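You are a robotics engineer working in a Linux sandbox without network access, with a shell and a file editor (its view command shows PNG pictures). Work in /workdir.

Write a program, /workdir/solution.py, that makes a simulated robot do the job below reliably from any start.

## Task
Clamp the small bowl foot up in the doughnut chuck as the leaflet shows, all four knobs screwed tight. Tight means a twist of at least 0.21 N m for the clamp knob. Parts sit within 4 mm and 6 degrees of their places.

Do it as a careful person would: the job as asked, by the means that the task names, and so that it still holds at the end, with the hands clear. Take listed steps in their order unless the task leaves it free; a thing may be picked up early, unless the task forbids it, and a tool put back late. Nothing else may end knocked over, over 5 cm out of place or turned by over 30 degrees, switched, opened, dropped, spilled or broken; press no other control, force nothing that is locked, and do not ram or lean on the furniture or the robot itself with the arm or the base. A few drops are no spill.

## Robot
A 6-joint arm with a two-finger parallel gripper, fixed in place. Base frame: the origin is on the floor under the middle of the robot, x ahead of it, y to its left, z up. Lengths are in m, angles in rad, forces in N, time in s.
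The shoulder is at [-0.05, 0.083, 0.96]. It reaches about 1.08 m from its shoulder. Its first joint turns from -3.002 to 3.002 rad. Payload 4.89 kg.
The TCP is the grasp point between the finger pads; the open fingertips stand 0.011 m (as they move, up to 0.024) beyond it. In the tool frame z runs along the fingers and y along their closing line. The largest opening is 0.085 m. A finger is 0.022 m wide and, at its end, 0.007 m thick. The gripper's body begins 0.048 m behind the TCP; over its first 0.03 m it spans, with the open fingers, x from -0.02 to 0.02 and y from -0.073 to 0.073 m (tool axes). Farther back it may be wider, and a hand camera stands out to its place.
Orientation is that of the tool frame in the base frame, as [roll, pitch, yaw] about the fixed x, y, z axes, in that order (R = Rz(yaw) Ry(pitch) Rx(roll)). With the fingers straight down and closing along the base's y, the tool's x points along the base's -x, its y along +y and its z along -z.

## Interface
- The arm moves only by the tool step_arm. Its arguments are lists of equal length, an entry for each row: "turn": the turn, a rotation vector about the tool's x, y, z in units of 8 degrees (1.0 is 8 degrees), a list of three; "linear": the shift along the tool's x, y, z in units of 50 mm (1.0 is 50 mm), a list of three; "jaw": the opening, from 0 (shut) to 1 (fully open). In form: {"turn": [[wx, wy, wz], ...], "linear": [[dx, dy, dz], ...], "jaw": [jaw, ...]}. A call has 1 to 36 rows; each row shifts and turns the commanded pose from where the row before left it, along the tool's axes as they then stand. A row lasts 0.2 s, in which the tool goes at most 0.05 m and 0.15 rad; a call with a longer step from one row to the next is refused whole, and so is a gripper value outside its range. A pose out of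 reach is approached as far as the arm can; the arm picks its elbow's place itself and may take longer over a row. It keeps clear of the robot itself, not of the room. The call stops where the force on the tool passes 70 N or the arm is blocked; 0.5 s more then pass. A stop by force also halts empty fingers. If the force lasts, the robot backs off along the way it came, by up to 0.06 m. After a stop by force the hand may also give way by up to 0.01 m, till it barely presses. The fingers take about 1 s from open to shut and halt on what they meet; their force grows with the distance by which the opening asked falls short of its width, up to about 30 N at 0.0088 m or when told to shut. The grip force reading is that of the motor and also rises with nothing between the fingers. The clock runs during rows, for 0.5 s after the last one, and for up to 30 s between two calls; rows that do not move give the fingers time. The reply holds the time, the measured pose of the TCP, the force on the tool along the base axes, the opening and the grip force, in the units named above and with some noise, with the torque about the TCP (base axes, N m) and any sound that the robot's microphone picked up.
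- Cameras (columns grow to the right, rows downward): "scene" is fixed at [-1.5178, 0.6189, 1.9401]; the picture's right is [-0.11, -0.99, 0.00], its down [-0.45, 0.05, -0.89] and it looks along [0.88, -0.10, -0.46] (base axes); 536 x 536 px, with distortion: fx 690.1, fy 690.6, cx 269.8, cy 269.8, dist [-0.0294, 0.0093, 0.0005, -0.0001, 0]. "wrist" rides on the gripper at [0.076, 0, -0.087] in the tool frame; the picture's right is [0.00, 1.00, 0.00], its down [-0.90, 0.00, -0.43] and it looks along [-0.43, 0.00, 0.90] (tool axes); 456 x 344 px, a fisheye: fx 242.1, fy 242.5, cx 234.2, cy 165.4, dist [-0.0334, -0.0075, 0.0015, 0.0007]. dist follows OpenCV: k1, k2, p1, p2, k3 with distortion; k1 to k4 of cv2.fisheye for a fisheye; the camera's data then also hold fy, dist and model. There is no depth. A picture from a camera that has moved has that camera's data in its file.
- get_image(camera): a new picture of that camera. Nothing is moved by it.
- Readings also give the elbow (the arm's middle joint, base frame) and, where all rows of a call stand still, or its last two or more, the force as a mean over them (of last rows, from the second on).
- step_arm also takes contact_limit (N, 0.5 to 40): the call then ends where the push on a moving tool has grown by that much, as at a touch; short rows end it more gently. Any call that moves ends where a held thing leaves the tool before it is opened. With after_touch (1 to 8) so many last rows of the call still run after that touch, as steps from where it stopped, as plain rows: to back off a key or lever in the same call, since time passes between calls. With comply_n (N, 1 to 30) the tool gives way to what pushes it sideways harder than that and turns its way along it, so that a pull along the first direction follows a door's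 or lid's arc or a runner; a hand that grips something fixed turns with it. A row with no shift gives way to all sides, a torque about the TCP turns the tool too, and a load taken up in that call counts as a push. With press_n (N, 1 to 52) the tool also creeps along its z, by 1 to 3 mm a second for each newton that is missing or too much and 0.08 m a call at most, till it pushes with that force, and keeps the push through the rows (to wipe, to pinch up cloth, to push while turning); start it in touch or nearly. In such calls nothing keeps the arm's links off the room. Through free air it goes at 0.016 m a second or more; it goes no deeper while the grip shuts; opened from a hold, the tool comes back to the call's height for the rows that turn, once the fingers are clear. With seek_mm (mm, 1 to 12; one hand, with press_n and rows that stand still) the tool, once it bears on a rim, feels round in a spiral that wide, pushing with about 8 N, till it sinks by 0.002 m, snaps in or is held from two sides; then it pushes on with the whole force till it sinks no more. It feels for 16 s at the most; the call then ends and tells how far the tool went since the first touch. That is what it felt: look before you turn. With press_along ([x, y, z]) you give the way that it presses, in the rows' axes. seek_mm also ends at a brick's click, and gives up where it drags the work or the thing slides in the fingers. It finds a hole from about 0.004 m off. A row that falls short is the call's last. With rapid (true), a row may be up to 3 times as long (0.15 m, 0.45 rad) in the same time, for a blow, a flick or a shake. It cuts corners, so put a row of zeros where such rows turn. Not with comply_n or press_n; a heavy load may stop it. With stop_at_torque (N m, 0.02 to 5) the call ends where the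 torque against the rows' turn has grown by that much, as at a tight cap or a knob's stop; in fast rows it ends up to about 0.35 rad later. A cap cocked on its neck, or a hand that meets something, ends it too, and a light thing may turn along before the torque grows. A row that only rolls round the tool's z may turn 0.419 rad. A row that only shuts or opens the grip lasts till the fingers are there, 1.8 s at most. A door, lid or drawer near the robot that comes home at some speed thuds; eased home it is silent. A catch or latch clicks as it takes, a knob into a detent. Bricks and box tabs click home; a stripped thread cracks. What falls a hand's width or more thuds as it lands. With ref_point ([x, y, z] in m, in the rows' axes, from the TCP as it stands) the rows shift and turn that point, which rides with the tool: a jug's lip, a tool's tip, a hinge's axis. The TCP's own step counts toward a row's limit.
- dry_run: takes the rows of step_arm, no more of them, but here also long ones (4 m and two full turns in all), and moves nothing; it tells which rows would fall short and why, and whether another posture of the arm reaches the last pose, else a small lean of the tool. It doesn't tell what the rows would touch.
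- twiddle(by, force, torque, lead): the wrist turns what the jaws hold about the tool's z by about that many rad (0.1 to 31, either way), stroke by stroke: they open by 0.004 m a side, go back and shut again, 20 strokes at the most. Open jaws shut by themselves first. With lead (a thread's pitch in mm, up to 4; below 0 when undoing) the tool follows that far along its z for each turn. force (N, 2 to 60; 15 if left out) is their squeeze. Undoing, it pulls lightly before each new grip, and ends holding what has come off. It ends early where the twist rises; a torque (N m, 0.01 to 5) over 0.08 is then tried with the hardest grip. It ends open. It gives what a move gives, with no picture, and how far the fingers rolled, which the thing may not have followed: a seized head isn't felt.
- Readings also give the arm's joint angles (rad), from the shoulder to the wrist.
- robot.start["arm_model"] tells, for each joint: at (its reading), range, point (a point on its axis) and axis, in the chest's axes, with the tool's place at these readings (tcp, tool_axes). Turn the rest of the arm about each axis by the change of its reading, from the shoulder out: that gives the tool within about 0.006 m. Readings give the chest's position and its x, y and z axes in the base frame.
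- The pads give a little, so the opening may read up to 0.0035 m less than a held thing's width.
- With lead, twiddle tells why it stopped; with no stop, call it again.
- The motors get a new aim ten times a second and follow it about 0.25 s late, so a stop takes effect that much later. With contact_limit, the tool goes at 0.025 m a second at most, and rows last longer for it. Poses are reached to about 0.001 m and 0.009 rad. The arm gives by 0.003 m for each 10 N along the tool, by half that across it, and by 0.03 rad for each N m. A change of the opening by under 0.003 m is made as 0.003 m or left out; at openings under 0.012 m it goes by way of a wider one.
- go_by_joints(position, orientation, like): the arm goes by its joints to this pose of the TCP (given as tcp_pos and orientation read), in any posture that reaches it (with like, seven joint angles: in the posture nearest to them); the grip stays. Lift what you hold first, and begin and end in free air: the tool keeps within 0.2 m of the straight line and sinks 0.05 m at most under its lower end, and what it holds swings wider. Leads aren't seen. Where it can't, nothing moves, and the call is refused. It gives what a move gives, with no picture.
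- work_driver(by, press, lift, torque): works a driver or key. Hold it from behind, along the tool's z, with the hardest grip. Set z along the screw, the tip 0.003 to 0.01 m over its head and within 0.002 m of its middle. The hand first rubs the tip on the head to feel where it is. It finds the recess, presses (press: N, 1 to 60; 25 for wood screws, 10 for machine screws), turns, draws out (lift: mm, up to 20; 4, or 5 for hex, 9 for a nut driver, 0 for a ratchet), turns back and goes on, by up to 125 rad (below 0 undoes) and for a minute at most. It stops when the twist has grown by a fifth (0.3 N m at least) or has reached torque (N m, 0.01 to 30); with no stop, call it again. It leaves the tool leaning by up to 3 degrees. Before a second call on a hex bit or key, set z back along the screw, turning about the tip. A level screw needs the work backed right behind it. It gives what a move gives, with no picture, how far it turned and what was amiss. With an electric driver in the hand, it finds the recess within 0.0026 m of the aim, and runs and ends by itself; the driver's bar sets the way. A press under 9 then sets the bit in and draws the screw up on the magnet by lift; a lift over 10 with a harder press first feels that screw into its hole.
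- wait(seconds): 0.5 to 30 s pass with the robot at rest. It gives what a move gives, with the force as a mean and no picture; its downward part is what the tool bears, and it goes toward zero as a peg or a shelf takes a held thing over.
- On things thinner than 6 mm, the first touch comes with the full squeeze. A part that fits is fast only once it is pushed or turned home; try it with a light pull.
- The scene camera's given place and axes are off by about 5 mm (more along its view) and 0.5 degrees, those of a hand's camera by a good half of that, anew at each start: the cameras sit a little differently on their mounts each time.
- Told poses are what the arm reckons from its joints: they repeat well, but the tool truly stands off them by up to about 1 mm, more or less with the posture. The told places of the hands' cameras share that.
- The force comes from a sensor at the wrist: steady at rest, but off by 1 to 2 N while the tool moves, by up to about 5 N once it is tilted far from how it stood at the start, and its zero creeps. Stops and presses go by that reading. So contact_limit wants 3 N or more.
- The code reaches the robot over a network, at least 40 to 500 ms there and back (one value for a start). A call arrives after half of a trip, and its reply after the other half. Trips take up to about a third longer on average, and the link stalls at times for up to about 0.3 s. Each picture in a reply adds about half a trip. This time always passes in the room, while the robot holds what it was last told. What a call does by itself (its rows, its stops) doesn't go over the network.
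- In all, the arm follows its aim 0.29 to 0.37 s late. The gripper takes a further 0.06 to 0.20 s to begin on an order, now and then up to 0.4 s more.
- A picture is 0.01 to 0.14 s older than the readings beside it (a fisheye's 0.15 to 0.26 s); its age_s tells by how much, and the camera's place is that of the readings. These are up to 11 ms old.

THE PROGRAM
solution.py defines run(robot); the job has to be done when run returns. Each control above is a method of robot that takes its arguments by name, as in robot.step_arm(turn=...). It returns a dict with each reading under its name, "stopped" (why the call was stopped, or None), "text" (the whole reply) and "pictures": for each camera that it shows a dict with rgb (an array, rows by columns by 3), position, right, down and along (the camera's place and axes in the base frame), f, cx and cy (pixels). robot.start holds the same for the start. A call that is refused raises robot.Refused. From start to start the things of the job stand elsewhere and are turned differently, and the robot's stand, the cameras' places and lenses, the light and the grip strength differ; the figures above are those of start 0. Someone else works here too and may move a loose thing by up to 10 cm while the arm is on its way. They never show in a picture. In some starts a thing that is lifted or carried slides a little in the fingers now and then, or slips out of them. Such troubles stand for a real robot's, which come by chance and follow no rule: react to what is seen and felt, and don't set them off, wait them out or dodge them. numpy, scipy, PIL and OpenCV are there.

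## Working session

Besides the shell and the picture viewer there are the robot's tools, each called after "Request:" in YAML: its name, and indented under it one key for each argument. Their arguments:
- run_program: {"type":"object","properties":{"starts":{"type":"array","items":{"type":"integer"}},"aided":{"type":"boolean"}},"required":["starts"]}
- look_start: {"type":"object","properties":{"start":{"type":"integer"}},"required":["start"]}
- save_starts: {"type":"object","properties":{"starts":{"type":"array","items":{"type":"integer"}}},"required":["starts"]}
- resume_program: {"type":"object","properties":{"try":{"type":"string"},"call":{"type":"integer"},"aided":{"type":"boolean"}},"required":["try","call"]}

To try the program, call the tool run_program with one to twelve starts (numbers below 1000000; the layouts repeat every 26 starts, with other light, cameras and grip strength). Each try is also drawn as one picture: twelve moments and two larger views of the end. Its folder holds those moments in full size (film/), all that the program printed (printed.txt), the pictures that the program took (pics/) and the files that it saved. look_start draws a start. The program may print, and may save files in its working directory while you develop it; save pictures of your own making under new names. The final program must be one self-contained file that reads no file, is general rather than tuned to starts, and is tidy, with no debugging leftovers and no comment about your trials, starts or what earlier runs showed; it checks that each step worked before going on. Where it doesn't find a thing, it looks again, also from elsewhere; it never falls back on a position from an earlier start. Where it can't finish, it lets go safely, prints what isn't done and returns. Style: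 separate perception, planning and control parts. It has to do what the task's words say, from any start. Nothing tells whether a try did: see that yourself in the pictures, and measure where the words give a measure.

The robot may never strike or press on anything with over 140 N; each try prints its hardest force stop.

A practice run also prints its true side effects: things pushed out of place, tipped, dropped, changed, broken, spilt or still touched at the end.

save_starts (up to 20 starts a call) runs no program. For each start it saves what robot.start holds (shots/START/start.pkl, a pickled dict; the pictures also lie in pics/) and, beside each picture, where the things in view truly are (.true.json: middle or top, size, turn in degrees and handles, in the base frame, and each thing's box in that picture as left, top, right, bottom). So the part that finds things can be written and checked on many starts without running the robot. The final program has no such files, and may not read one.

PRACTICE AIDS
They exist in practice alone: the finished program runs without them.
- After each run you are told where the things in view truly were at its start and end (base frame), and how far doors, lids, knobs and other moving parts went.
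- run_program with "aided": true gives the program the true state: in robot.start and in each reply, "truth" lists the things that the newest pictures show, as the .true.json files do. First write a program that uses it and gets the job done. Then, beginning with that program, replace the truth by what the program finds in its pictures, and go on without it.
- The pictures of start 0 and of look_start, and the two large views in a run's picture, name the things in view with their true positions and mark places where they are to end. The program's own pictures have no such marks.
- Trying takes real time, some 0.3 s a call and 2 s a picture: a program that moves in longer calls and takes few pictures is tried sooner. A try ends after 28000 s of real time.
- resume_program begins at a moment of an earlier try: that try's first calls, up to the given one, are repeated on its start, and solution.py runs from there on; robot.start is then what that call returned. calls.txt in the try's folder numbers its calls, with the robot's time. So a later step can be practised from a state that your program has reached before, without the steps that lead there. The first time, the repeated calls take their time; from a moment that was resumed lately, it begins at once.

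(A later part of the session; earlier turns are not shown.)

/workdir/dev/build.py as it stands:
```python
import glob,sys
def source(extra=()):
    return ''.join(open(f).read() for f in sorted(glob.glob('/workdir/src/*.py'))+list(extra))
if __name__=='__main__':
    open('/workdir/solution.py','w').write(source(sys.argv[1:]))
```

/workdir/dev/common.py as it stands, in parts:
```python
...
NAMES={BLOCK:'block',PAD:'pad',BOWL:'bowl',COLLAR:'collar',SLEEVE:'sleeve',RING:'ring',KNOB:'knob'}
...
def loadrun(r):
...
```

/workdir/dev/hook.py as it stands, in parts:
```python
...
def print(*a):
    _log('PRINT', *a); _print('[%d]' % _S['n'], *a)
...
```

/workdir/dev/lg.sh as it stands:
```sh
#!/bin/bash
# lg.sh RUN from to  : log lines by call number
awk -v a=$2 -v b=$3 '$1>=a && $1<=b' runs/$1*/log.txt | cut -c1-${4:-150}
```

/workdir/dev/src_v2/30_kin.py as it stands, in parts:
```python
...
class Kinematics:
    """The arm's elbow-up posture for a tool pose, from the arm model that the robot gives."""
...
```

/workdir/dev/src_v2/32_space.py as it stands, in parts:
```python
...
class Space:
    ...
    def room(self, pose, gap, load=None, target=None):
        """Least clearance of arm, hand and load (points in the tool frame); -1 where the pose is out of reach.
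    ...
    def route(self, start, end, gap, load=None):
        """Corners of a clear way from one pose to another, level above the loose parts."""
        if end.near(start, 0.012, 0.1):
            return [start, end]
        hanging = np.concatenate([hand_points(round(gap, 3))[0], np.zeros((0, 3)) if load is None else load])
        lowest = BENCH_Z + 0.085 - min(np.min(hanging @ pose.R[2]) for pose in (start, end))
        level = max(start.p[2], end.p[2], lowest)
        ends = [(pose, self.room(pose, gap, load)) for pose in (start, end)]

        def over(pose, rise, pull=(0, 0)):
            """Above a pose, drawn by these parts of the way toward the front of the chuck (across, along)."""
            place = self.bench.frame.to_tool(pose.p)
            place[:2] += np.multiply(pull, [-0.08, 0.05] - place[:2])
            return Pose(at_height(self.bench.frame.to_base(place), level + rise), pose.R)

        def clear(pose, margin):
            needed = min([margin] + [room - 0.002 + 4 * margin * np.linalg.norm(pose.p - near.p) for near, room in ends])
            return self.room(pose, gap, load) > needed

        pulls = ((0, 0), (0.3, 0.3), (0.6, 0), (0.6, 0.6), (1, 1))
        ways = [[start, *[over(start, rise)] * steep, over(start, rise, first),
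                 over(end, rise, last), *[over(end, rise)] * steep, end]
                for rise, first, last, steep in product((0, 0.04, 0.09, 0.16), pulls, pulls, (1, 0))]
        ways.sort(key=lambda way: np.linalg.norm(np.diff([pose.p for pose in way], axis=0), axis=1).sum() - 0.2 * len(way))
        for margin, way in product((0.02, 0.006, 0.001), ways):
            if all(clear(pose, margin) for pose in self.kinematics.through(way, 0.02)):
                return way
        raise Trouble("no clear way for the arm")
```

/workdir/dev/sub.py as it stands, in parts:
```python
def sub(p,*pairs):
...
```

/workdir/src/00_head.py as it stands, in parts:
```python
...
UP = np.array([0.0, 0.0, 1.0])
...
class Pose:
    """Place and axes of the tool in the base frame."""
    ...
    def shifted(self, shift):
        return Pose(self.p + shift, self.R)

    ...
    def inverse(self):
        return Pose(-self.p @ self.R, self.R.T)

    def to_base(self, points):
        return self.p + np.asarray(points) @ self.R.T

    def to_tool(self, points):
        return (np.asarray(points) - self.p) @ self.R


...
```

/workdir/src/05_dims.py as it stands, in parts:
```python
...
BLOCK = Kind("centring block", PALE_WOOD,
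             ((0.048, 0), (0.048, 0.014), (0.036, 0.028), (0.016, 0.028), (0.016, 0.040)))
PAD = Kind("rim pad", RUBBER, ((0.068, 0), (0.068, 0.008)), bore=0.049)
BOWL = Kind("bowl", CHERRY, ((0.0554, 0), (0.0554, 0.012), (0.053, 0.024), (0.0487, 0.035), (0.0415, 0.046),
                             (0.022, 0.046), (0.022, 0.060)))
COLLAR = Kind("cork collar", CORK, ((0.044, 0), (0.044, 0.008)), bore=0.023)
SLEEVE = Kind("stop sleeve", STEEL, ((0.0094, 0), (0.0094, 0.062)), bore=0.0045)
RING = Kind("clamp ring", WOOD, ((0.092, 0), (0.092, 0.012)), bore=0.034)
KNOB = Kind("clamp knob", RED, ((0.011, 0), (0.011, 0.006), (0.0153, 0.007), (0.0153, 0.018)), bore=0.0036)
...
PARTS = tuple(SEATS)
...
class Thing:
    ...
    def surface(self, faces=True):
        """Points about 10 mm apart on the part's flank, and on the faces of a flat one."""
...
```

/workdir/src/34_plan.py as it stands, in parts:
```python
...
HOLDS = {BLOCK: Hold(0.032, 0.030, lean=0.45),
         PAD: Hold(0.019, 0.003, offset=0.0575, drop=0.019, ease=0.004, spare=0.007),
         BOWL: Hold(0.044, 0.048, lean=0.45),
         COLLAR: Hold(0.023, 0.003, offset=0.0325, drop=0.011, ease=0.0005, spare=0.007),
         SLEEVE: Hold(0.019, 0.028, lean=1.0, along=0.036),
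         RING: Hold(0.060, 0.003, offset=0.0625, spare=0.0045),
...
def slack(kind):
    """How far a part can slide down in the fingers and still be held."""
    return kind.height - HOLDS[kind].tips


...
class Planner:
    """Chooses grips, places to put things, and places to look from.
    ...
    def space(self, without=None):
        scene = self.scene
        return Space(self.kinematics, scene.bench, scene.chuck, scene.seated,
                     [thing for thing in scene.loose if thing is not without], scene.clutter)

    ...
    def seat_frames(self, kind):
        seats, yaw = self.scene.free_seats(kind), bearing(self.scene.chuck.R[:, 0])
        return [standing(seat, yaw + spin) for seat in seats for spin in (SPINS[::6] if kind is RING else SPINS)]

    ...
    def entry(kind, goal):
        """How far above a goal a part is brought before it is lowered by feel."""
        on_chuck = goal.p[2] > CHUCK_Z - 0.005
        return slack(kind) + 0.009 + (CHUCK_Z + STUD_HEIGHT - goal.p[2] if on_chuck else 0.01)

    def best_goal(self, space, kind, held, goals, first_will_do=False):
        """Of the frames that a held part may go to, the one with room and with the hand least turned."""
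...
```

```bash
cd /workdir; cat src/14_edges.py src/16_fit.py src/17_parts.py src/18_fallen.py
```

```text
# Mixes of red, green and blue in which an edge is sought.
COLOUR = np.array([[1.0, -1.0, 0.0], [0.35, 0.35, -0.7], [0.12, 0.12, 0.12]])
HUE = COLOUR[:2]
BRIGHTNESS = np.full((1, 3), 1 / 3)


@dataclass
class Edges:
    """Points of a model's outline (in its own frame) and the lines on which a view shows them.

    `inside` and `outside` are the tints beside each edge; `sought` counts the points that were in sight.
    """
    view: View
    sought: int
    points: np.ndarray
    spots: np.ndarray
    normals: np.ndarray
    inside: np.ndarray
    outside: np.ndarray

    def only(self, keep):
        return Edges(self.view, self.sought, self.points[keep], self.spots[keep], self.normals[keep],
                     self.inside[keep], self.outside[keep])

    def misses(self, frame):
        """Pixels by which the model, standing at `frame`, misses the edges."""
        return np.sum((self.view.project(frame.to_base(self.points)) - self.spots) * self.normals, -1)


def all_misses(found, frame):
    return np.concatenate([edges.misses(frame) for edges in found] + [np.zeros(0)])


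def picture_normals(view, frame, line):
    """Picture positions of a line's points, and the directions that lead out of the model there."""
    points, tangents, outward = line
    spots = view.project(frame.to_base(points))
    normals = unit(view.project(frame.to_base(points + 1e-4 * tangents)) - spots)[:, ::-1] * [1, -1]
    out = view.project(frame.to_base(points + 1e-4 * outward)) - spots
    return spots, normals * np.sign(np.sum(normals * out, -1))[:, None]


def find_edges(view, frame, line, span, mix=COLOUR):
    """The strongest edge within `span` pixels of each point of a line (points, tangents, outward)."""
    points = line[0]
    spots, normals = picture_normals(view, frame, line)
    offsets = np.arange(-span - 2.5, span + 2.6, 0.5)
    across = spots[:, None] + offsets[:, None] * normals[:, None]
    beside = np.array([-0.7, 0, 0.7])[:, None, None, None] * (normals[:, ::-1] * [1, -1])[:, None]
    colours, seen = view.pixels(across + beside)
    colours, seen = colours.mean(0), seen.all((0, 2)) & in_sight(frame.to_base(points), view.place, view.screens)
    slope = np.linalg.norm(ndimage.gaussian_filter1d(colours @ mix.T, 1.4, axis=1, order=1), axis=-1) * 2
    peak, rows = 5 + slope[:, 5:-5].argmax(1), np.arange(len(points))
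    before, top, after = (slope[rows, peak + step] for step in (-1, 0, 1))
    exact = offsets[peak] + 0.25 * (before - after) / np.minimum(before - 2 * top + after, -1e-6)
    edges = Edges(view, int(seen.sum()), points, spots + exact[:, None] * normals, normals,
                  tint(colours[rows, peak - 5]), tint(colours[rows, peak + 5]))
    return edges.only(seen & (top >= np.maximum(before, after)) & (top > 1.5))


def circle(radius, height, count, hole=False, middle=0.0):
    outward = heading(np.arange(count) * 2 * np.pi / count)
    return np.array([middle + outward * radius + UP * height, np.cross(UP, outward), -outward if hole else outward])


def wall_in_view(view, frame, line, depth):
    """Pixels by which the wall under a rim shows beyond that rim; negative where it is turned away."""
    spots, normals = picture_normals(view, frame, line)
    return np.sum((view.project(frame.to_base(line[0] - UP * depth)) - spots) * normals, -1)


def rod_sides(view, frame, foot, radius, heights):
    side = unit(np.cross(UP, frame.to_tool(view.place) - foot))
    outward = np.repeat([side, -side], len(heights), axis=0)
    points = foot + outward * radius + np.tile(heights, 2)[:, None] * UP
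    return np.array([points, np.broadcast_to(UP, points.shape), outward])


def bright_band(view, frame, kind):
    """The outline of what shines on a steel tube that lies on its side: the band that mirrors the room above."""
    middle = bearing(unit(frame.to_tool(view.place) * [1, 1, 0]) + frame.R[2])
    normals = heading(middle + np.linspace(-0.9, 0.9, 9))
    around, heights = np.cross(UP, normals), np.linspace(0.06, 0.94, 12) * kind.height
    ends = [(normals[index] * kind.radius + UP * height, around[index], way * UP)
            for height, way in ((0, -1), (kind.height, 1)) for index in range(1, 8)]
    sides = [(normals[index] * kind.radius + UP * height, UP, way * around[index])
             for index, way in ((0, -1), (-1, 1)) for height in heights]
    return np.swapaxes(ends + sides, 0, 1)


def silhouette(view, frame, profile, count):
    """The outline of a turned shape in any pose, without the bridges over its hollows."""
    around = 72
    surface = np.concatenate([circle(radius, height, around)[0] for radius, height in profile])
    eye, middle = frame.to_tool(view.place), surface.mean(0)
    sight = unit(middle - eye)
    across = np.linalg.svd(sight[None])[2][1:]
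    flat = (surface - eye) @ across.T / ((surface - eye) @ sight)[:, None]
    start = cv2.convexHull(flat.astype(np.float32), returnPoints=False)[:, 0]
    end = np.roll(start, -1)
    reached = np.r_[0, np.cumsum(np.linalg.norm(flat[end] - flat[start], axis=1))]
    piece, part = np.divmod(np.interp(np.arange(count) / count * reached[-1], reached, np.arange(len(reached))), 1)
    start, end = start[piece.astype(int)], end[piece.astype(int)]
    tangents = surface[end] - surface[start]
    points = surface[start] + part[:, None] * tangents
    outward = unit(np.cross(tangents, points - eye))
    outward *= np.sign(np.sum(outward * (points - middle), -1))[:, None]
    return np.array([points, unit(tangents), outward])[:, np.abs(start // around - end // around) <= 1]


def solve(misses, count):
    """Parameters, in units of their spread, that make the misses (pixels) smallest."""
    def costs(values):
        return np.concatenate([misses(values), 0.4 * values])
    return least_squares(costs, np.zeros(count), loss="soft_l1", f_scale=0.3, max_nfev=20, ftol=1e-4).x


def chuck_edges(view, frame, bench, span, studs):
    rim = circle(CHUCK_RADIUS, 0.0, 90)
    rim = find_edges(view, frame, rim[:, wall_in_view(view, frame, rim, CHUCK_THICKNESS) < 0.2], span)
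    found = [rim.only((likeness(rim.inside - bench, WOOD, 0.1) > 0.4)
                      & (np.linalg.norm((rim.outside - bench)[:, :2], axis=1) < 0.1))]
    for foot in STUDS if studs else ():
        sides = rod_sides(view, frame, foot, STUD_RADIUS, np.arange(0.008, 0.08, 0.003))
        rod = find_edges(view, frame, sides, span, HUE)
        found.append(rod.only((likeness(rod.outside - bench, WOOD, 0.1) > 0.4)
                              & (likeness(rod.inside - bench, WOOD, 0.1, darkest=-9) < 0.3)))
    return found


def quarter_yaw(score):
    """Angle, within a quarter turn, at which four points on the studs' circle score best."""
    yaws = np.radians(np.arange(-45, 45, 0.5))
    points = np.linalg.norm(STUDS[0]) * heading(yaws[:, None] + np.arange(4) * np.pi / 2)
    return yaws[ndimage.gaussian_filter1d(score(points).sum(1), 4, mode="wrap").argmax()]


def measure_chuck(views, middle, bench):
    """Frame of the empty chuck. The camera mount that the views share is set right along with it."""
    mount, first = views[0].mount, standing(at_height(middle, CHUCK_Z))
    spread = np.array([0.003] * 3 + [0.006] * 3 + [0.02, 0.02, 0.0005, 0.05])

    def placed(values):
        steps = values * spread
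        mount[:] = steps[:6]
        return first.nudged(np.r_[steps[6:9], 0, 0, steps[9]])

    def refit(frame, spans, studs):
        for span in spans:
            found = [edges for view in views for edges in chuck_edges(view, frame, bench, span, studs)]
            frame = placed(solve(lambda values: all_misses(found, placed(values)), len(spread)))
        return frame, np.abs(all_misses(found, frame))

    def not_wood(feet):
        points = middle + feet[:, :, None] + np.linspace(0.004, 0.02, 5)[:, None] * UP
        return sum(np.sum(seen * (1 - likeness(tint(colours) - bench, WOOD, 0.1, darkest=-9)), -1)
                   for colours, seen in (view.sample(points) for view in views))

    middle = refit(first, (10, 4), studs=False)[0].p
    first = standing(at_height(middle, CHUCK_Z), quarter_yaw(not_wood))
    frame, misses = refit(first, (4, 2), studs=True)
    if len(misses) < 400 or np.median(misses) > 0.35:
        raise Trouble("what was taken for the chuck does not match its outline")
    return frame


def twists(axes, shifts, turns=(0, 0, 0)):
    """The ways in which a fit may move a frame: spreads of shifts along, and turns about, these axes."""
    ways = np.kron(np.eye(2), axes.T) * np.r_[shifts, turns][:, None]
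    return ways[ways.any(1)]


@dataclass
class Match:
    """A part fitted to pictures: `hits` edge points lie on its outline, a `share` of those in sight."""
    thing: Thing
    hits: int
    share: float

    @property
    def good(self):
        return self.hits >= 18 and self.share >= 0.5


class PartFinder:
    """Finds parts in views; colours are judged against the bench's tint."""

    def __init__(self, bench):
        self.bench = bench

    def looks_like(self, kind, tints):
        shade = tints - self.bench
        if kind is KNOB:
            # Red keeps its hue but not its depth in shade and gloss.
            return np.clip(np.minimum(shade[..., 0] + shade[..., 1] - 0.35, shade[..., 0] - 0.3) / 0.3, 0, 1)
        return likeness(shade, kind.material, 0.1, darkest=-0.9)

    def edges(self, view, kind, frame, span):
        """Edges that a view shows of a part that stands about at `frame`."""
        def coloured(line):
            edges = find_edges(view, frame, line, span)
            step = np.linalg.norm((edges.inside - edges.outside) * [1, 1, 0.5], axis=1)
            return edges.only((self.looks_like(kind, edges.inside) > 0.25) & (step > 0.06))

        def shaded(line, reach=3):
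            edges = find_edges(view, frame, line, min(span, reach), BRIGHTNESS)
            return edges.only(edges.inside[:, 2] > edges.outside[:, 2] + 0.1)

        def wall(rim):
            depth = 2 * end - kind.height
            height = wall_in_view(view, frame, rim, depth)
            foot = rim - np.array([depth, 0, 0])[:, None, None] * UP
            return [coloured(rim[:, height < 0.5]), shaded(rim[:, height > 5]), coloured(foot[:, height > span + 4])]

        eye = frame.to_tool(view.place)
        end = kind.height if eye[2] > 0 else 0.0
        if kind in FLAT:
            found = wall(circle(kind.radius, end, 90)) + wall(circle(kind.bore, end, 72, hole=True))
            if kind is RING and span <= 3:
                found += [shaded(circle(RING_HOLE, end, 20, True, stud)) for stud in STUDS]
            return found
        if kind is SLEEVE and abs(frame.R[2, 2]) < 0.7:
            return [shaded(bright_band(view, frame, kind), span)]
        if kind is SLEEVE:
            return [shaded(circle(kind.bore, end, 24, hole=True), 5), shaded(circle(kind.radius, end, 40), 4)]
        outline = silhouette(view, frame, kind.profile, 42 if kind is KNOB else 90)
        found = [coloured(outline[:, (outline[0, :, 2] > 0.002) | (kind is not BLOCK)])]
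        if kind is KNOB and abs(unit(eye - UP * end)[2]) > 0.4:
            found.append(shaded(circle(kind.bore if end else KNOB_MOUTH, end, 24, hole=True), 5))
            found += [] if end else [shaded(circle(kind.profile[0][0], 0.0, 16))]
        return found

    def fit(self, views, thing, ways, spans=(6, 3, 2)):
        """Moves a part in the given ways till its outline lies on the edges seen."""
        kind, first, frame = thing.kind, thing.frame, thing.frame
        for span in spans:
            found = [edges for view in views for edges in self.edges(view, kind, frame, span)]
            frame = first.nudged(solve(lambda mix: all_misses(found, first.nudged(mix @ ways)), len(ways)) @ ways)
        # The knob's outline has lobes that its model lacks.
        hits = sum(int(np.sum(np.abs(edges.misses(frame)) < np.where(
            (kind is KNOB) & (np.linalg.norm(edges.points[:, :2], axis=1) > 0.012), 1.3, 0.7))) for edges in found)
        return Match(Thing(kind, frame), hits, hits / max(sum(edges.sought for edges in found), 1))

    def fit_level(self, views, thing):
        """Fit of a part that rests on a level surface."""
        match = self.fit(views, thing, twists(np.eye(3), (0.01, 0.01, 0)))
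        if thing.kind is RING:
            turned = Thing(RING, self.ring_holes(views, match.thing.frame))
            match = self.fit(views, turned, twists(np.eye(3), (0.003, 0.003, 0), (0, 0, 0.03)), (3, 2))
        return match

    def fit_held(self, view, load, slack):
        """Fit of a part that was held at `load` (in the tool frame) and may have slid down by `slack`.

        The simplest slide or swing that explains the picture is taken.
        """
        kind, frame, axes = load.kind, view.tool @ load.frame, view.tool.R
        sink = np.concatenate([twists(np.eye(3), (0, 0, 0.005)), twists(axes, (0, 0.001, 0))])
        shift, swing = (twists(axes, (0.004, 0.002, 0.004), turns) for turns in ((0, 0, 0), (0.03, 0.05, 0.04)))
        models = {SLEEVE: [sink], KNOB: [sink], RING: [swing]}.get(kind, [sink, shift, swing])
        matches = [self.fit([view], Thing(kind, frame.shifted(-UP * sag)), ways)
                   for ways in models for sag in np.arange(0, slack + 0.001, 0.006)]
        most = max(match.hits for match in matches)
        return next(match for match in matches if match.hits >= 0.85 * most)

    def fit_free(self, views, thing):
        """Fit of a part that may sit a little off, high or askew."""
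        tilts = (0.05, 0.05, 0) if thing.kind.bore > 0.01 else (0, 0, 0)
        return self.fit(views, thing, twists(np.eye(3), (0.005, 0.005, 0.004), tilts))

    def ring_holes(self, views, frame):
        """The clamp ring's frame, turned so that one of its four small holes lies on the x axis."""
        def unlike_the_rest(holes):
            score = np.zeros(holes.shape[:2])
            for view in views:
                colours, seen = view.sample(frame.to_base(holes + RING.height * UP))
                if seen.any():
                    tints = tint(colours)
                    score += seen * np.minimum(np.linalg.norm(tints - np.median(tints[seen], 0), axis=-1), 0.5)
            return score
        return frame @ standing(np.zeros(3), quarter_yaw(unlike_the_rest))

    def is_gone(self, view, thing):
        """Whether a view shows nothing but even, bare bench where a part was."""
        points = np.concatenate([thing.surface(), thing.frame.to_base([[0, 0, thing.kind.height]] * 4)])
        colours, seen = view.sample(points)
        if seen.mean() < 0.5 or np.linalg.norm(view.place - thing.middle) > 0.45:
            return False
        shade = tint(colours[seen]) - self.bench
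        if thing.kind is SLEEVE:
            return seen.all() and np.ptp(shade[:, 2]) < 0.3 and np.linalg.norm(shade[:, :2].mean(0)) < 0.05
        return np.mean(np.linalg.norm(shade[:, :2], axis=1) < 0.1) > 0.6

    def _template(self, view, kind, grid, floor):
        """For each cell: how much it looks like the middle of an upright part, and how much of that is in sight."""
        height = {BLOCK: 0.016, BOWL: 0.018}.get(kind, kind.height)
        colours, seen = view.sample(grid.points(floor + height))
        tints, radius = tint(colours), kind.radius

        def mean(values, inner, outer):
            return grid.ring_mean(values * seen, inner, outer) / (grid.ring_mean(seen, inner, outer) + 0.02)

        if kind is SLEEVE:
            rim, hole, around = (mean(tints[..., 2], *ring) for ring in ((0.0055, 0.0085), (0, 0.003), (0.0115, 0.015)))
            steel = mean(likeness(tints - self.bench, STEEL, 0.12, darkest=-9), 0.0055, 0.0085)
            score = np.clip(np.minimum((rim - hole) * 1.2, (rim - around) * 3), 0, 1) * steel
            return score, np.clip(grid.ring_mean(seen, 0, 0.015) * 10 - 9, 0, 1)
        like = self.looks_like(kind, tints)
        score = mean(like, kind.bore * 1.05, radius * 0.93) - mean(like, radius + 0.005, radius + 0.012)
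        if kind.bore > 0.01:
            score -= mean(like, 0, kind.bore - 0.004)
        return score, np.clip(grid.ring_mean(seen, 0, radius) * 2.5 - 1, 0, 1)

    def upright(self, views, kind, middle, reach, yaw, allowed, floor=BENCH_Z):
        """Matches for the parts of one kind that stand upright within `reach` (length, width) of a point."""
        grid = Grid(middle, *reach, min(max(kind.radius / 12, 0.00125), 0.003), yaw)
        points = grid.points(floor)
        total, weights = np.zeros(grid.shape), np.zeros(grid.shape)
        for view in views:
            score, weight = self._template(view, kind, grid, floor)
            weight = weight * (0.3 / np.linalg.norm(points - view.place, axis=-1)) ** 6
            total, weights = total + weight * score, weights + weight
        score = total / (weights + 0.01) * allowed(points)
        peaks = (score == ndimage.maximum_filter(score, int(2 * kind.radius / grid.cell))) & (score > 0.3)
        matches = [self.fit_level(nearest_views(views, point), Thing(kind, standing(point))) for point in points[peaks]]
        return [match for match in matches if match.good]


def nearest_views(views, point):
    """The views that show a point about as large as the best of them does."""
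    distances = np.array([np.linalg.norm(view.place - point) * (1 if view.sample(point[None] + UP * 0.03)[1][0] else 1.5)
                          for view in views])
    return [view for view, distance in zip(views, distances) if distance <= 1.3 * distances.min()]


def signs_of(kind, view, scene):
    """For each pixel, from 1 down to -1: how much it speaks for a part of this kind that the scene does not know of."""
    shade = tint(cv2.GaussianBlur(view.rgb, (0, 0), 0.8)) - scene.finder.bench
    due = np.where(scene.open_top(view.on_level(BENCH_Z))[..., None], 0.0, PAPER[:2])
    for thing in sorted(scene.things(), key=lambda thing: thing.middle[2]):
        material = kind.material if thing.kind.material is None else thing.kind.material
        due[ndimage.binary_dilation(view.cover(thing), iterations=3 if material is kind.material else 1)] = material[:2]
    contrast = np.sum((due - kind.material[:2]) ** 2, -1)
    nearer = np.sum((shade[..., :2] - due) ** 2 - (shade[..., :2] - kind.material[:2]) ** 2, -1)
    signs = np.clip(2 * nearer / (contrast + 0.001), -1, 1) * (contrast > 0.001)
    alike = scene.finder.looks_like(kind, shade + scene.finder.bench)
    return (np.minimum(signs, 5 * alike - 1) * view.usable).astype(np.float32)


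@dataclass
class Lead:
    """A patch in a view that may be an unknown part of this kind; `point` is a guess on its line of sight."""
    kind: Kind
    view: View
    point: np.ndarray

    def passes(self, points):
        return np.linalg.norm(np.cross(points - self.point, unit(self.point - self.view.place)), axis=-1)


def leads(kind, view, scene):
    """The leads in a view, the largest first."""
    points = view.on_level(BENCH_Z + 0.01)
    on_chuck = ~in_sight(points, view.place, view.screens)
    points[on_chuck] = view.on_level(CHUCK_Z + 0.04)[on_chuck]
    area = (np.linalg.norm(points - view.place, axis=-1) / view.focal[0]) ** 2
    mask = (signs_of(kind, view, scene) > 0.3) & (scene.bench.room_at(points) > -0.005) & (area < 0.0025 ** 2)
    labels, count = ndimage.label(ndimage.binary_opening(mask, np.ones((3, 3))))
    sizes = ndimage.sum_labels(area, labels, np.arange(1, count + 1))
    least = 0.15 * kind.radius * max(kind.radius, kind.height)
    return [Lead(kind, view, points[labels == 1 + index].mean(0)) for index in np.argsort(-sizes) if sizes[index] > least]


class Traces:
    """The space round a lead, valued by how much several views speak for an unknown part in it."""

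    CELL = 0.003

    def __init__(self, lead, views, scene):
        self.lead, self.kind, self.views, self.scene = lead, lead.kind, views, scene
        self.random, radius = np.random.default_rng(0), lead.kind.radius
        rise = np.arange(0, 0.15 + radius, self.CELL)[:, None]
        self.cells = Grid(lead.point, radius + 0.08, radius + 0.08, self.CELL).points(BENCH_Z)[:, :, None] + rise * UP
        seen = [view.sample(self.cells)[1] for view in views]
        signs = [look_up(signs_of(self.kind, view, scene), view.project(self.cells)) for view in views]
        self.values = np.sum(np.multiply(signs, seen), 0) / np.maximum(np.sum(seen, 0), 3)
        # A leaflet leans back, and its drawings are no parts.
        self.values[scene.bench.room_at(self.cells - 0.4 * rise * scene.bench.frame.R[:, 0]) < -0.003] = -1
        self.shape = 0.92 * self.random.permutation(along(self.kind, 0 * UP, UP).surface(faces=False))[:80]

    def fill(self, middles, axes):
        """Mean value on the surface of parts in these poses."""
        points = middles[..., None, :] + self.shape @ np.swapaxes(frames_along(axes), -1, -2)
        index = np.moveaxis(points - self.cells[0, 0, 0], -1, 0) / self.CELL
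        return ndimage.map_coordinates(self.values, index, order=1, cval=-1).mean(-1)

    def likely_poses(self):
        """Distinct poses that fill well, the best first: a random search from many directions of the axis."""
        kind, random, size = self.kind, self.random, (80, 150)
        smooth = ndimage.gaussian_filter(self.values, 1) - 2 * (self.lead.passes(self.cells) > kind.radius + 0.015)
        seeds = self.cells[smooth >= smooth.max() - 0.2]
        axes = np.repeat(unit(random.normal(size=(size[0], 1, 3))), size[1], axis=1)
        axes[:8] = UP
        middles = random.choice(seeds, size) - np.einsum("...ij,...j", frames_along(axes), random.choice(self.shape, size))
        for spread in np.geomspace(1, 0.12, 8):
            best = np.arange(size[0]), self.fill(middles, axes).argmax(1)
            noise = random.normal(size=(2, *size, 3)) * spread * (np.arange(size[1]) > 0)[:, None]
            middles = middles[best][:, None] + noise[0] * (0.003 + 0.1 * kind.radius)
            axes = unit(axes[best][:, None] + noise[1] * (0.2 if kind in SYMMETRIC else 0.05))
        things = []
        for group in np.argsort(-self.fill(middles[:, 0], axes[:, 0])):
            middle, axis = middles[group, 0], axes[group, 0]
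            axis = -axis if kind in SYMMETRIC and axis[2] < 0 else axis
            if all(angle_between(axis, known.frame.R[:, 2]) > 0.4 or np.linalg.norm(middle - known.middle) > 0.015
                   for known in things):
                things.append(along(kind, middle, axis))
        return things[:4 if kind in SYMMETRIC else 30]

    def best_fit(self, things, ways):
        """The best of the fits from these poses, and its worth; one that does not fill is worth nothing."""
        spans = (14, 10, 7, 4, 2) if self.kind in FLAT else (7, 4, 2, 2)
        matches = [self.scene.finder.fit(self.views, thing, ways, spans) for thing in things]
        fills = [self.fill(match.thing.middle, match.thing.frame.R[:, 2]) for match in matches]
        worths = [match.hits * (fill + 0.5) * (fill > 0 and fill + match.share > 0.65) for match, fill in zip(matches, fills)]
        return matches[np.argmax(worths)], max(worths)

    def part(self):
        """The match for the part, in whatever pose it lies; None if the lead was a false one."""
        things, free = self.likely_poses(), twists(np.eye(3), (0.01,) * 3, (0.2,) * 3)
        rough = self.best_fit(things, free)[0].thing
        match, worth = self.best_fit([rough], free)
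        if things[0].surface()[:, 2].min() < BENCH_Z + 0.01:
            resting = self.best_fit(things[0].resting() + rough.resting(), twists(np.eye(3), (0.01, 0.01, 0), (0, 0, 0.2)))
            if resting[1] > (0.85 if self.kind.radius > 0.02 else 0.65) * worth:
                match, worth = resting
        return match if worth else None
```

```bash
cd /workdir; cat dev/p2.py; cat dev/common.py; dev/lg.sh 025_start88 176 196
```

```text
exec(open('/workdir/dev/common.py').read())
d=loadrun(sys.argv[1]); S=d['sc'](int(sys.argv[2])); K=Kinematics(d['model']); kind=[k for k in PARTS if sys.argv[3] in k.name][-1]
B=S.bench; print(B.low,B.high,B.cards,[(np.round(B.frame.to_tool(c[0])[:2],3),round(c[1],3),round(c[2],3)) for c in S.clutter if B.frame.to_tool(c[0])[1]<.6])
P=Planner(K,S)
for t in S.loose_of(kind):
    print(np.round(B.frame.to_tool(t.middle),3),'dist',np.linalg.norm(t.middle-K.shoulder)); sp=P.space(t); print(' ways',len(P.ways_out(sp,t)), 'own room %.4f'%sp.distance(t.surface()).min())
    w=HOLDS[kind].width; tg=np.array(cylinders_of(t,0))
    for lean in LEANS:
        G=list(grips(t,lean)); r=[sp.room(g,w+OPENING,target=tg) for g,f in G]; i=int(np.argmax(r))
        r2=[sp.least_room([g.shifted(-b*g.R[:,2]) for b in (0,.015,.035,.07)],w+OPENING,-9,target=tg) for g,f in G]; P.least=-.002
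        pk=[P.pick_with(sp,t,g,f,P.ways_out(sp,t)) for g,f in G if sp.room(g,w+OPENING,target=tg)>-.002]
        print('  lean %.0f best %.4f with backing %.4f yaw %.0f picks %d'%(np.degrees(lean),r[i],max(r2),np.degrees(wrap(G[i][0].yaw-B.yaw)),sum(p is not None for p in pk)))
import sys,glob,pickle,json,time
sys.path.insert(0,'/workdir/dev')
import build
exec(compile(build.source(),'src','exec'),globals())
np.set_printoptions(precision=4,suppress=True,linewidth=200)
RUNS=sorted(glob.glob('/workdir/runs/00[89]_*')+glob.glob('/workdir/runs/010_*'),key=lambda r:int(r.split('start')[-1])%26)
def load(r):
    d=pickle.load(open(r+'/shots.pkl','rb')); m=np.zeros(6)
    d['views']=[View(s['pic'],m,Pose(s['p'],s['R']),s['gap']) for s in d['shots']]; d['mount']=m
    d['V']={}
    for s,v in zip(d['shots'],d['views']): d['V'].setdefault(s['tag'],v); v.tag=s['tag']
    d['start']=int(r.split('start')[-1]); return d
def save(name,im,sc=1):
    im=np.clip(im,0,255).astype(np.uint8)
    if sc!=1: im=cv2.resize(im,None,fx=sc,fy=sc,interpolation=cv2.INTER_CUBIC)
    cv2.imwrite('/workdir/view/'+name+'.png',im[...,::-1] if im.ndim==3 else im)
def tile(L,n):
    L=list(L)
    while len(L)%n:L.append(np.zeros_like(L[0]))
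    return np.vstack([np.hstack(L[i:i+n]) for i in range(0,len(L),n)])
def loadc(r):
    d=load(r); c=pickle.load(open('/workdir/dev/calib.pkl','rb'))[r]; d['mount'][:]=c[:6]; d['frame']=standing(c[6:9],c[9]); d['bench']=bench_tint(d['V']['first']); return d
def truth_of(d,n): return [np.array(t['centre']) for t in d['truth'] if n in t['name'].split() and ('stop' in t['name'] or n!='sleeve') and ('clamp' in t['name'] or n not in('knob','ring'))]
def crop(v,P,h=40,sc=5):
    c=v.project(P); M=np.array([[-sc,0,sc*(c[0]+h)],[0,-sc,sc*(c[1]+h)]],float)
    return cv2.warpAffine(v.rgb,M,(int(2*h*sc),int(2*h*sc)),flags=cv2.INTER_CUBIC)
NAMES={BLOCK:'block',PAD:'pad',BOWL:'bowl',COLLAR:'collar',SLEEVE:'sleeve',RING:'ring',KNOB:'knob'}
KIN=Kinematics(pickle.load(open('/workdir/shots/0/start.pkl','rb')))
def scene_of(d,truth=True):
    b=d['bench']; V=[d['V'][k] for k in ('s0','s1','s2','s3','s4')]
    S=Scene(PartFinder(b),measure_bench(V+[d['V']['first']],b,d['frame'].p,d['yaw']),d['frame'])
    for v in V: v.screens=S.screens()
    S.update(V)
    for k in PARTS:
        for t in truth_of(d,NAMES[k]):
            if all(apart(t,q.middle)>.01 for q in S.loose_of(k)): S.loose.append(Thing(k,standing(at_height(t,.74))))
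    S.note_clutter(V); return S
def loadrun(r):
    d=pickle.load(open(glob.glob('/workdir/runs/'+r+'*')[0]+'/shots.pkl','rb')); c=d['scene']; B=c['bench']
    th=lambda t:t and Thing(PARTS[t[0]],Pose(t[1],t[2]))
    d['finder']=PartFinder(c['green'])
    def scene(i):
        s=d['shots'][i]; S=Scene(d['finder'],Bench(Pose(B[0],B[1]),*B[2:]),Pose(*c['chuck'])); S.clutter=c['clutter']
        S.seated=[th(t) for t in s['seated'] or []]; S.loose=[th(t) for t in s['loose'] or []]; return S
    def view(i):
        s=d['shots'][i]; pic=dict(s['pic']); pic['rgb']=cv2.imdecode(pic['rgb'],1)
        v=View(pic,d['mount'],Pose(s['p'],s['R']),s['gap']); v.screens=scene(i).screens(); v.tag=s['tag']; v.load=th(s['load']); v.truth=s['truth']; return v
    d['view']=view; d['sc']=scene; return d
def overlay(v,P,found,h=60,sc=4,frame=None):
    im=np.ascontiguousarray(np.clip(crop(v,P,h,sc)*1.3,0,255).astype(np.uint8)); c=v.project(P)
    for e in found:
        for q in e.spots: cv2.circle(im,tuple(int(x) for x in sc*(c+h-q)),1,(0,255,0),-1)
        if frame is not None and len(e.points):
            for q in v.project(frame.to_base(e.points)): cv2.circle(im,tuple(int(x) for x in sc*(c+h-q)),1,(255,255,0),-1)
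    return im
176  490.1    step 4 {'contact_limit': 4} [ 0.6502 -0.6045  0.8437] gap 0.0188 F [-2.7 -0.4  1.6] in row 4: the force on the tool changed by as much a
176  490.1 LOWER True 0.8 mm
177  491.8    step 3  [ 0.6521 -0.6044  0.8437] gap 0.0308 F [ 0.9 -1.4  0.4]    
178  499.0    step 32 {'contact_limit': 10} [ 0.6519 -0.6042  0.97  ] gap 0.0308 F [ 0.8 -1.8  0.2]    
179  499.0 LOOK 43 confirm
179  499.0 SEATED stop sleeve off [ 0.6  0.3 -0.2] hits 46 share 0.72 tilt 0.0 yaw 135.0 fit-true [ 0.7  1.3 -0.2] tilt 0 yaw 98.0
179  499.0 TAKE stop sleeve [ 0.062 -0.089  0.031] tilt 0 lean 12 yaw -61 seats True cost 0.0069
180  509.4    step 36  [ 0.5734 -0.5786  0.9696] gap 0.0308 F [-0.2 -0.7 -0.8]    
181  512.0    step 9  [ 0.6385 -0.6435  0.8597] gap 0.0308 F [-0.1 -1.1  0.2]    
182  512.0 LOOK 44 take
182  512.0 ADJ [ 0.  -0.3  0. ] fit-true [2.1 1.3 0. ] tilt 0 yaw -93.0
183  514.1    step 3  [ 0.6368 -0.644   0.8603] gap 0.0308 F [-0.1 -1.4  0.6]    
184  518.6    step 18 {'contact_limit': 6} [ 0.6403 -0.6299  0.7909] gap 0.0308 F [-0.1 -1.1  0.2]    
185  520.5    step 3  [ 0.6403 -0.6299  0.7911] gap 0.0188 F [-0.6 -1.1  0.7]    
186  522.5    step 6 {'contact_limit': 15} [ 0.6404 -0.6301  0.8116] gap 0.0188 F [-0.7 -1.1 -0.7]    
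187  524.5    step 5  [ 0.6404 -0.6299  0.8615] gap 0.0188 F [-0.2 -0.2 -0.5]    
188  524.5 LOOK 45 check_load
188  524.5 HELD stop sleeve moved [-0.1  2.3  0.3] hits 23 share 0.82 tilt 0.3 yaw -0.1 fit-true [1.4 0.9 0.1] tilt 0 yaw -94.0
188  524.5 PRINT Trying again: no clear way for the arm.
189  532.6    step 19  [ 0.5614 -0.65    0.8444] gap 0.0188 F [-1.6 -0.6  0.6]    
190  536.5    step 24 {'contact_limit': 4.0} [ 0.5613 -0.6499  0.7913] gap 0.0188 F [-1.2 -0.8  0.2] in row 16: the force on the tool changed by as mu
191  538.2    step 3  [ 0.5613 -0.6498  0.7913] gap 0.0308 F [-1.3 -0.5 -0.5]    
192  541.9    step 14 {'contact_limit': 10} [ 0.5607 -0.6498  0.8438] gap 0.0308 F [-1.1 -0.3 -0.2]    
192  541.9 TAKE stop sleeve [ 0.015 -0.165  0.031] tilt 0 lean 0 yaw -1 seats True cost -0.0055
193  544.9    step 6  [ 0.5558 -0.6421  0.8628] gap 0.0308 F [-0.6 -0.6  1. ]    
194  544.9 LOOK 46 take
194  544.9 ADJ [ 1.6 -0.9  0. ] fit-true [0.8 0.8 0. ] tilt 0 yaw -34.0
195  547.0    step 3  [ 0.5576 -0.6427  0.863 ] gap 0.0308 F [-0.3 -0.4  0.2]    
196  551.4    step 18 {'contact_limit': 6} [ 0.5574 -0.6432  0.7931] gap 0.0308 F [-0.5 -0.9  0.6]    
```

```bash
cd /workdir; export OMP_NUM_THREADS=1 OPENBLAS_NUM_THREADS=1; cat > dev/p3.py <<'E'
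exec(open('/workdir/dev/common.py').read())
d=loadrun('025_start88'); S=d['sc'](45); K=Kinematics(d['model']); P=Planner(K,S); v=d['view'](45)
for dy in (0,0.0023):
    load=Thing(SLEEVE,v.load.frame.shifted(np.array([0,dy,0])))
    goal=P.best_goal(P.space(),SLEEVE,load.frame,P.seat_frames(SLEEVE)); end=(goal@load.frame.inverse()).shifted(UP*P.entry(SLEEVE,goal))
    sunk=load.surface()-slack(SLEEVE)*UP@end.R; pts=np.concatenate([load.surface(),sunk]); sp=P.space()
    print(dy,[round(sp.room(v.tool.shifted(UP*z),.0188,pts),4) for z in np.arange(0,.14,.01)], sp.room(end,.0188,pts))
    try: print(len(sp.route(v.tool,end,.0188,pts)))
    except Trouble as t: print(t)
E
python3 dev/p3.py
```

```text
0 [np.float64(0.0015), np.float64(0.0014), np.float64(0.0015), np.float64(0.0106), np.float64(0.0134), np.float64(0.0134), np.float64(0.0134), np.float64(0.0134), -1.0, -1.0, -1.0, -1.0, -1.0, -1.0, -1.0] 0.009984151730870855
no clear way for the arm
0.0023 [np.float64(0.0017), np.float64(0.0016), np.float64(0.0017), np.float64(0.0106), np.float64(0.013), np.float64(0.013), np.float64(0.013), np.float64(0.013), -1.0, -1.0, -1.0, -1.0, -1.0, -1.0, -1.0] 0.00998415173086565
no clear way for the arm
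```

```bash
cd /workdir; export OMP_NUM_THREADS=1 OPENBLAS_NUM_THREADS=1; cp -r src dev/src_v3; python3 - <<'E'
exec(open('dev/sub.py').read())
sub('src/32_space.py', ('''        pulls = ((0, 0), (0.3''','''        for margin, way in product((0.02'''),
'''        def way_by(rise, first, last, steep):
            """Straight up by the part `steep` of the rise, across, and down likewise; with what speaks against it."""
            up, down = (pose.shifted(UP * steep * (level + rise - pose.p[2])) for pose in (start, end))
            way = [start, up, over(start, rise, first), over(end, rise, last), down, end]
            return np.linalg.norm(np.diff([pose.p for pose in way], axis=0), axis=1).sum() - 0.4 * steep, way

        pulls = ((0, 0), (0.3, 0.3), (0.6, 0), (0.6, 0.6), (1, 1))
        ways = sorted((way_by(*choice) for choice in product((0, 0.04, 0.09, 0.16), pulls, pulls, (1, 0.6, 0.3, 0))),
                      key=lambda way: way[0])
''')
E
grep -n "for margin, way" -B3 -A4 src/32_space.py; cat dev/sub.py
```

```text
123-        pulls = ((0, 0), (0.3, 0.3), (0.6, 0), (0.6, 0.6), (1, 1))
124-        ways = sorted((way_by(*choice) for choice in product((0, 0.04, 0.09, 0.16), pulls, pulls, (1, 0.6, 0.3, 0))),
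125-                      key=lambda way: way[0])
126:        for margin, way in product((0.02, 0.006, 0.001), ways):
127-            if all(clear(pose, margin) for pose in self.kinematics.through(way, 0.02)):
128-                return way
129-        raise Trouble("no clear way for the arm")
def sub(p,*pairs):
    s=open(p).read()
    for a,b in zip(pairs[::2],pairs[1::2]):
        if isinstance(a,tuple):
            i=s.index(a[0]); j=s.index(a[1],i) if a[1] else len(s); s=s[:i]+b+s[j:]
        else:
            assert s.count(a)==1,(p,a,s.count(a)); s=s.replace(a,b)
    open(p,'w').write(s)
```

```bash
cd /workdir; export OMP_NUM_THREADS=1 OPENBLAS_NUM_THREADS=1; cat > dev/t31.py <<'E'
exec(open('/workdir/dev/common.py').read())
W={BLOCK: 'block', PAD: 'pad', BOWL: 'bowl', COLLAR: 'collar', SLEEVE: 'stop sleeve', RING: 'clamp ring', KNOB: 'clamp knob'}
for r in sorted(glob.glob('/workdir/runs/02[2-5]_*')):
    try: d=pickle.load(open(r+'/shots.pkl','rb'))
    except Exception: continue
    out={}
    for s in d['shots']:
        if s['tag']=='check_load' and s['truth'] and s['load']:
            k=PARTS[s['load'][0]]; T=Pose(s['p'],s['R']); L=Thing(k,Pose(*s['load'][1:]))
            c=[np.array(t['centre']) for t in s['truth'] if W[k] in t['name']]
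            if not c: continue
            c=min(c,key=lambda c:np.linalg.norm(c-T.to_base(L.middle))); y=T.to_tool(c)[1]
            g=np.sign(y)*(k.radius-s['gap']/2) if HOLDS[k].offset else 0
            out.setdefault(NAMES[k],[]).append('%.1f'%(1000*(y-g))+('' if not g else '+' if y>0 else '-'))
    print(r[-12:],' | '.join(k+' '+' '.join(v[:4]) for k,v in out.items()))
E
python3 dev/t31.py
```

```text
/022_start52 
/022_start53 knob -0.8 -0.8 -0.8 -0.9 | block -1.2 -1.0 | pad -0.5+ -0.4- -0.7- | bowl -1.1 -0.2 | collar -0.5- -0.4- | sleeve -1.6 -0.5 -1.1 -0.7 | ring -0.7- -1.0-
/022_start54 
/022_start55 block 0.7 0.6 | pad 0.4- 0.6- | bowl 0.5 -0.5 | collar 0.3- 0.9- | sleeve 0.2 0.2 1.0 0.3 | ring 0.3- 0.6- | knob 0.3 0.5 -0.1 -0.0
/023_start56 knob 0.3 0.6 0.3 -0.1 | block 0.5 0.4 | pad -0.5+ -0.2+ | bowl 0.3 0.4 | collar 1.2- 0.2- | sleeve -0.2 -0.1 0.0 -0.2 | ring -0.1+ 0.0+
/023_start57 knob 0.2 | block 0.1 0.5 | pad 0.2+ -0.3+ | bowl 0.3 0.2 | collar -0.8+ -0.2+ | sleeve -0.4 -0.2 -0.3 0.6
/023_start58 knob 0.2 -0.4 0.1 0.4 | block 0.1 -0.2 | pad 0.4+ 0.2+ | bowl 0.1 -0.3 | collar -0.1- -0.1- | sleeve -0.2 -0.0 0.7 0.3 | ring 0.2- 0.5-
/023_start59 knob -0.3 0.3 0.5 0.4 | block -0.2 0.2 | pad 0.4- 0.6- | bowl 0.7 0.5 | collar 0.7+ 0.6- 0.9- | sleeve 0.1 0.1 0.2 -0.3 | ring 0.6- 0.8-
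/023_start60 block 0.3 0.4 | pad -0.1+ 0.2+ | bowl 0.8 0.7 | collar -0.3- 0.9- | sleeve -0.1 -0.1 -0.2 0.7 | ring 0.5- 0.2- | knob 0.2 0.5 0.5 -0.3
/023_start61 block -0.5
/023_start62 
/023_start63 
/024_start64 block -0.3 -0.0 | pad -0.6- 0.0- | bowl 0.7 0.1 | collar -0.7+ -0.1+ | sleeve 0.2 -0.0 -0.3 -0.3 | ring -0.0- | knob -0.5 -0.1 -0.3 -0.6
/024_start65 block 0.4 -0.0 | pad -0.4- 0.2- | bowl -0.0 -0.4 | collar 0.1- 0.3- | sleeve 0.1 -0.3 0.2 0.1 | ring 0.4- | knob 0.6 -0.1 0.1 -0.2
/024_start66 block -0.1 | pad 0.8- | bowl 0.1 | collar -0.6- | sleeve 0.7 -0.2 0.4 | ring -0.3- | knob -0.2
/024_start67 pad -0.6+ | bowl -1.2 | collar -1.1- | sleeve -1.9 -1.3 -1.1 -1.5 | ring -0.7- | knob -1.1 -1.1 -1.1 -0.9
/024_start68 knob 0.6 0.4 -0.1 1.0 | block 0.3 -0.2 | pad 0.2+ -0.0+ | bowl 0.3 | collar 0.6- | sleeve 0.1 -0.7 -0.6 -0.8 | ring 1.0-
/024_start69 block -0.5 0.3 0.0 | bowl 0.6 | collar 0.4- | sleeve 0.3 -0.1 0.2 | knob 0.2 -0.1 -0.2 0.2
/024_start70 block -0.4 0.1 | pad 0.4- 0.7- | bowl 0.1 0.0 | collar 0.1- | sleeve 0.3 -0.1 -0.1 -0.4 | ring 0.1- | knob -0.1 0.5 -0.2 -0.1
/024_start71 knob 1.2 1.1 0.9 | block 1.6 | pad 0.4+ | bowl 1.4 | collar 1.4- | sleeve 1.3 1.3 2.4 0.7
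/025_start88 knob -0.1 0.1 0.1 -0.2 | block 0.2 0.4 | pad -0.1- 0.4+ -0.2+ | bowl 0.6 0.3 | collar -0.6+ -0.0+ | sleeve -0.2 0.0 0.5 -0.3 | ring 0.3- -0.2-
/025_start93 block 0.6 -0.1 0.6 | pad 0.4+ 0.2+ | bowl 0.5 0.6 | collar 0.5- 1.2- | sleeve 0.5 0.3 0.3 1.0 | ring -0.0- 0.4- | knob 0.2 0.4 0.5 0.5
/025_start95 block -0.0 0.4 0.4 -0.0 | pad 0.1+ -0.4+ -0.3+ | bowl -0.1 0.6 | collar 0.7- 0.3- | sleeve 0.2 0.3 -0.4 -0.1 | ring -0.4- 0.4- | knob -0.1 0.0 -0.3 0.4
/025_start96 block -0.5 0.4 | pad 0.9- -0.2- | bowl 0.5 -0.4 | collar 1.0- 0.4- | sleeve -0.3 0.4 0.1 -0.4
```

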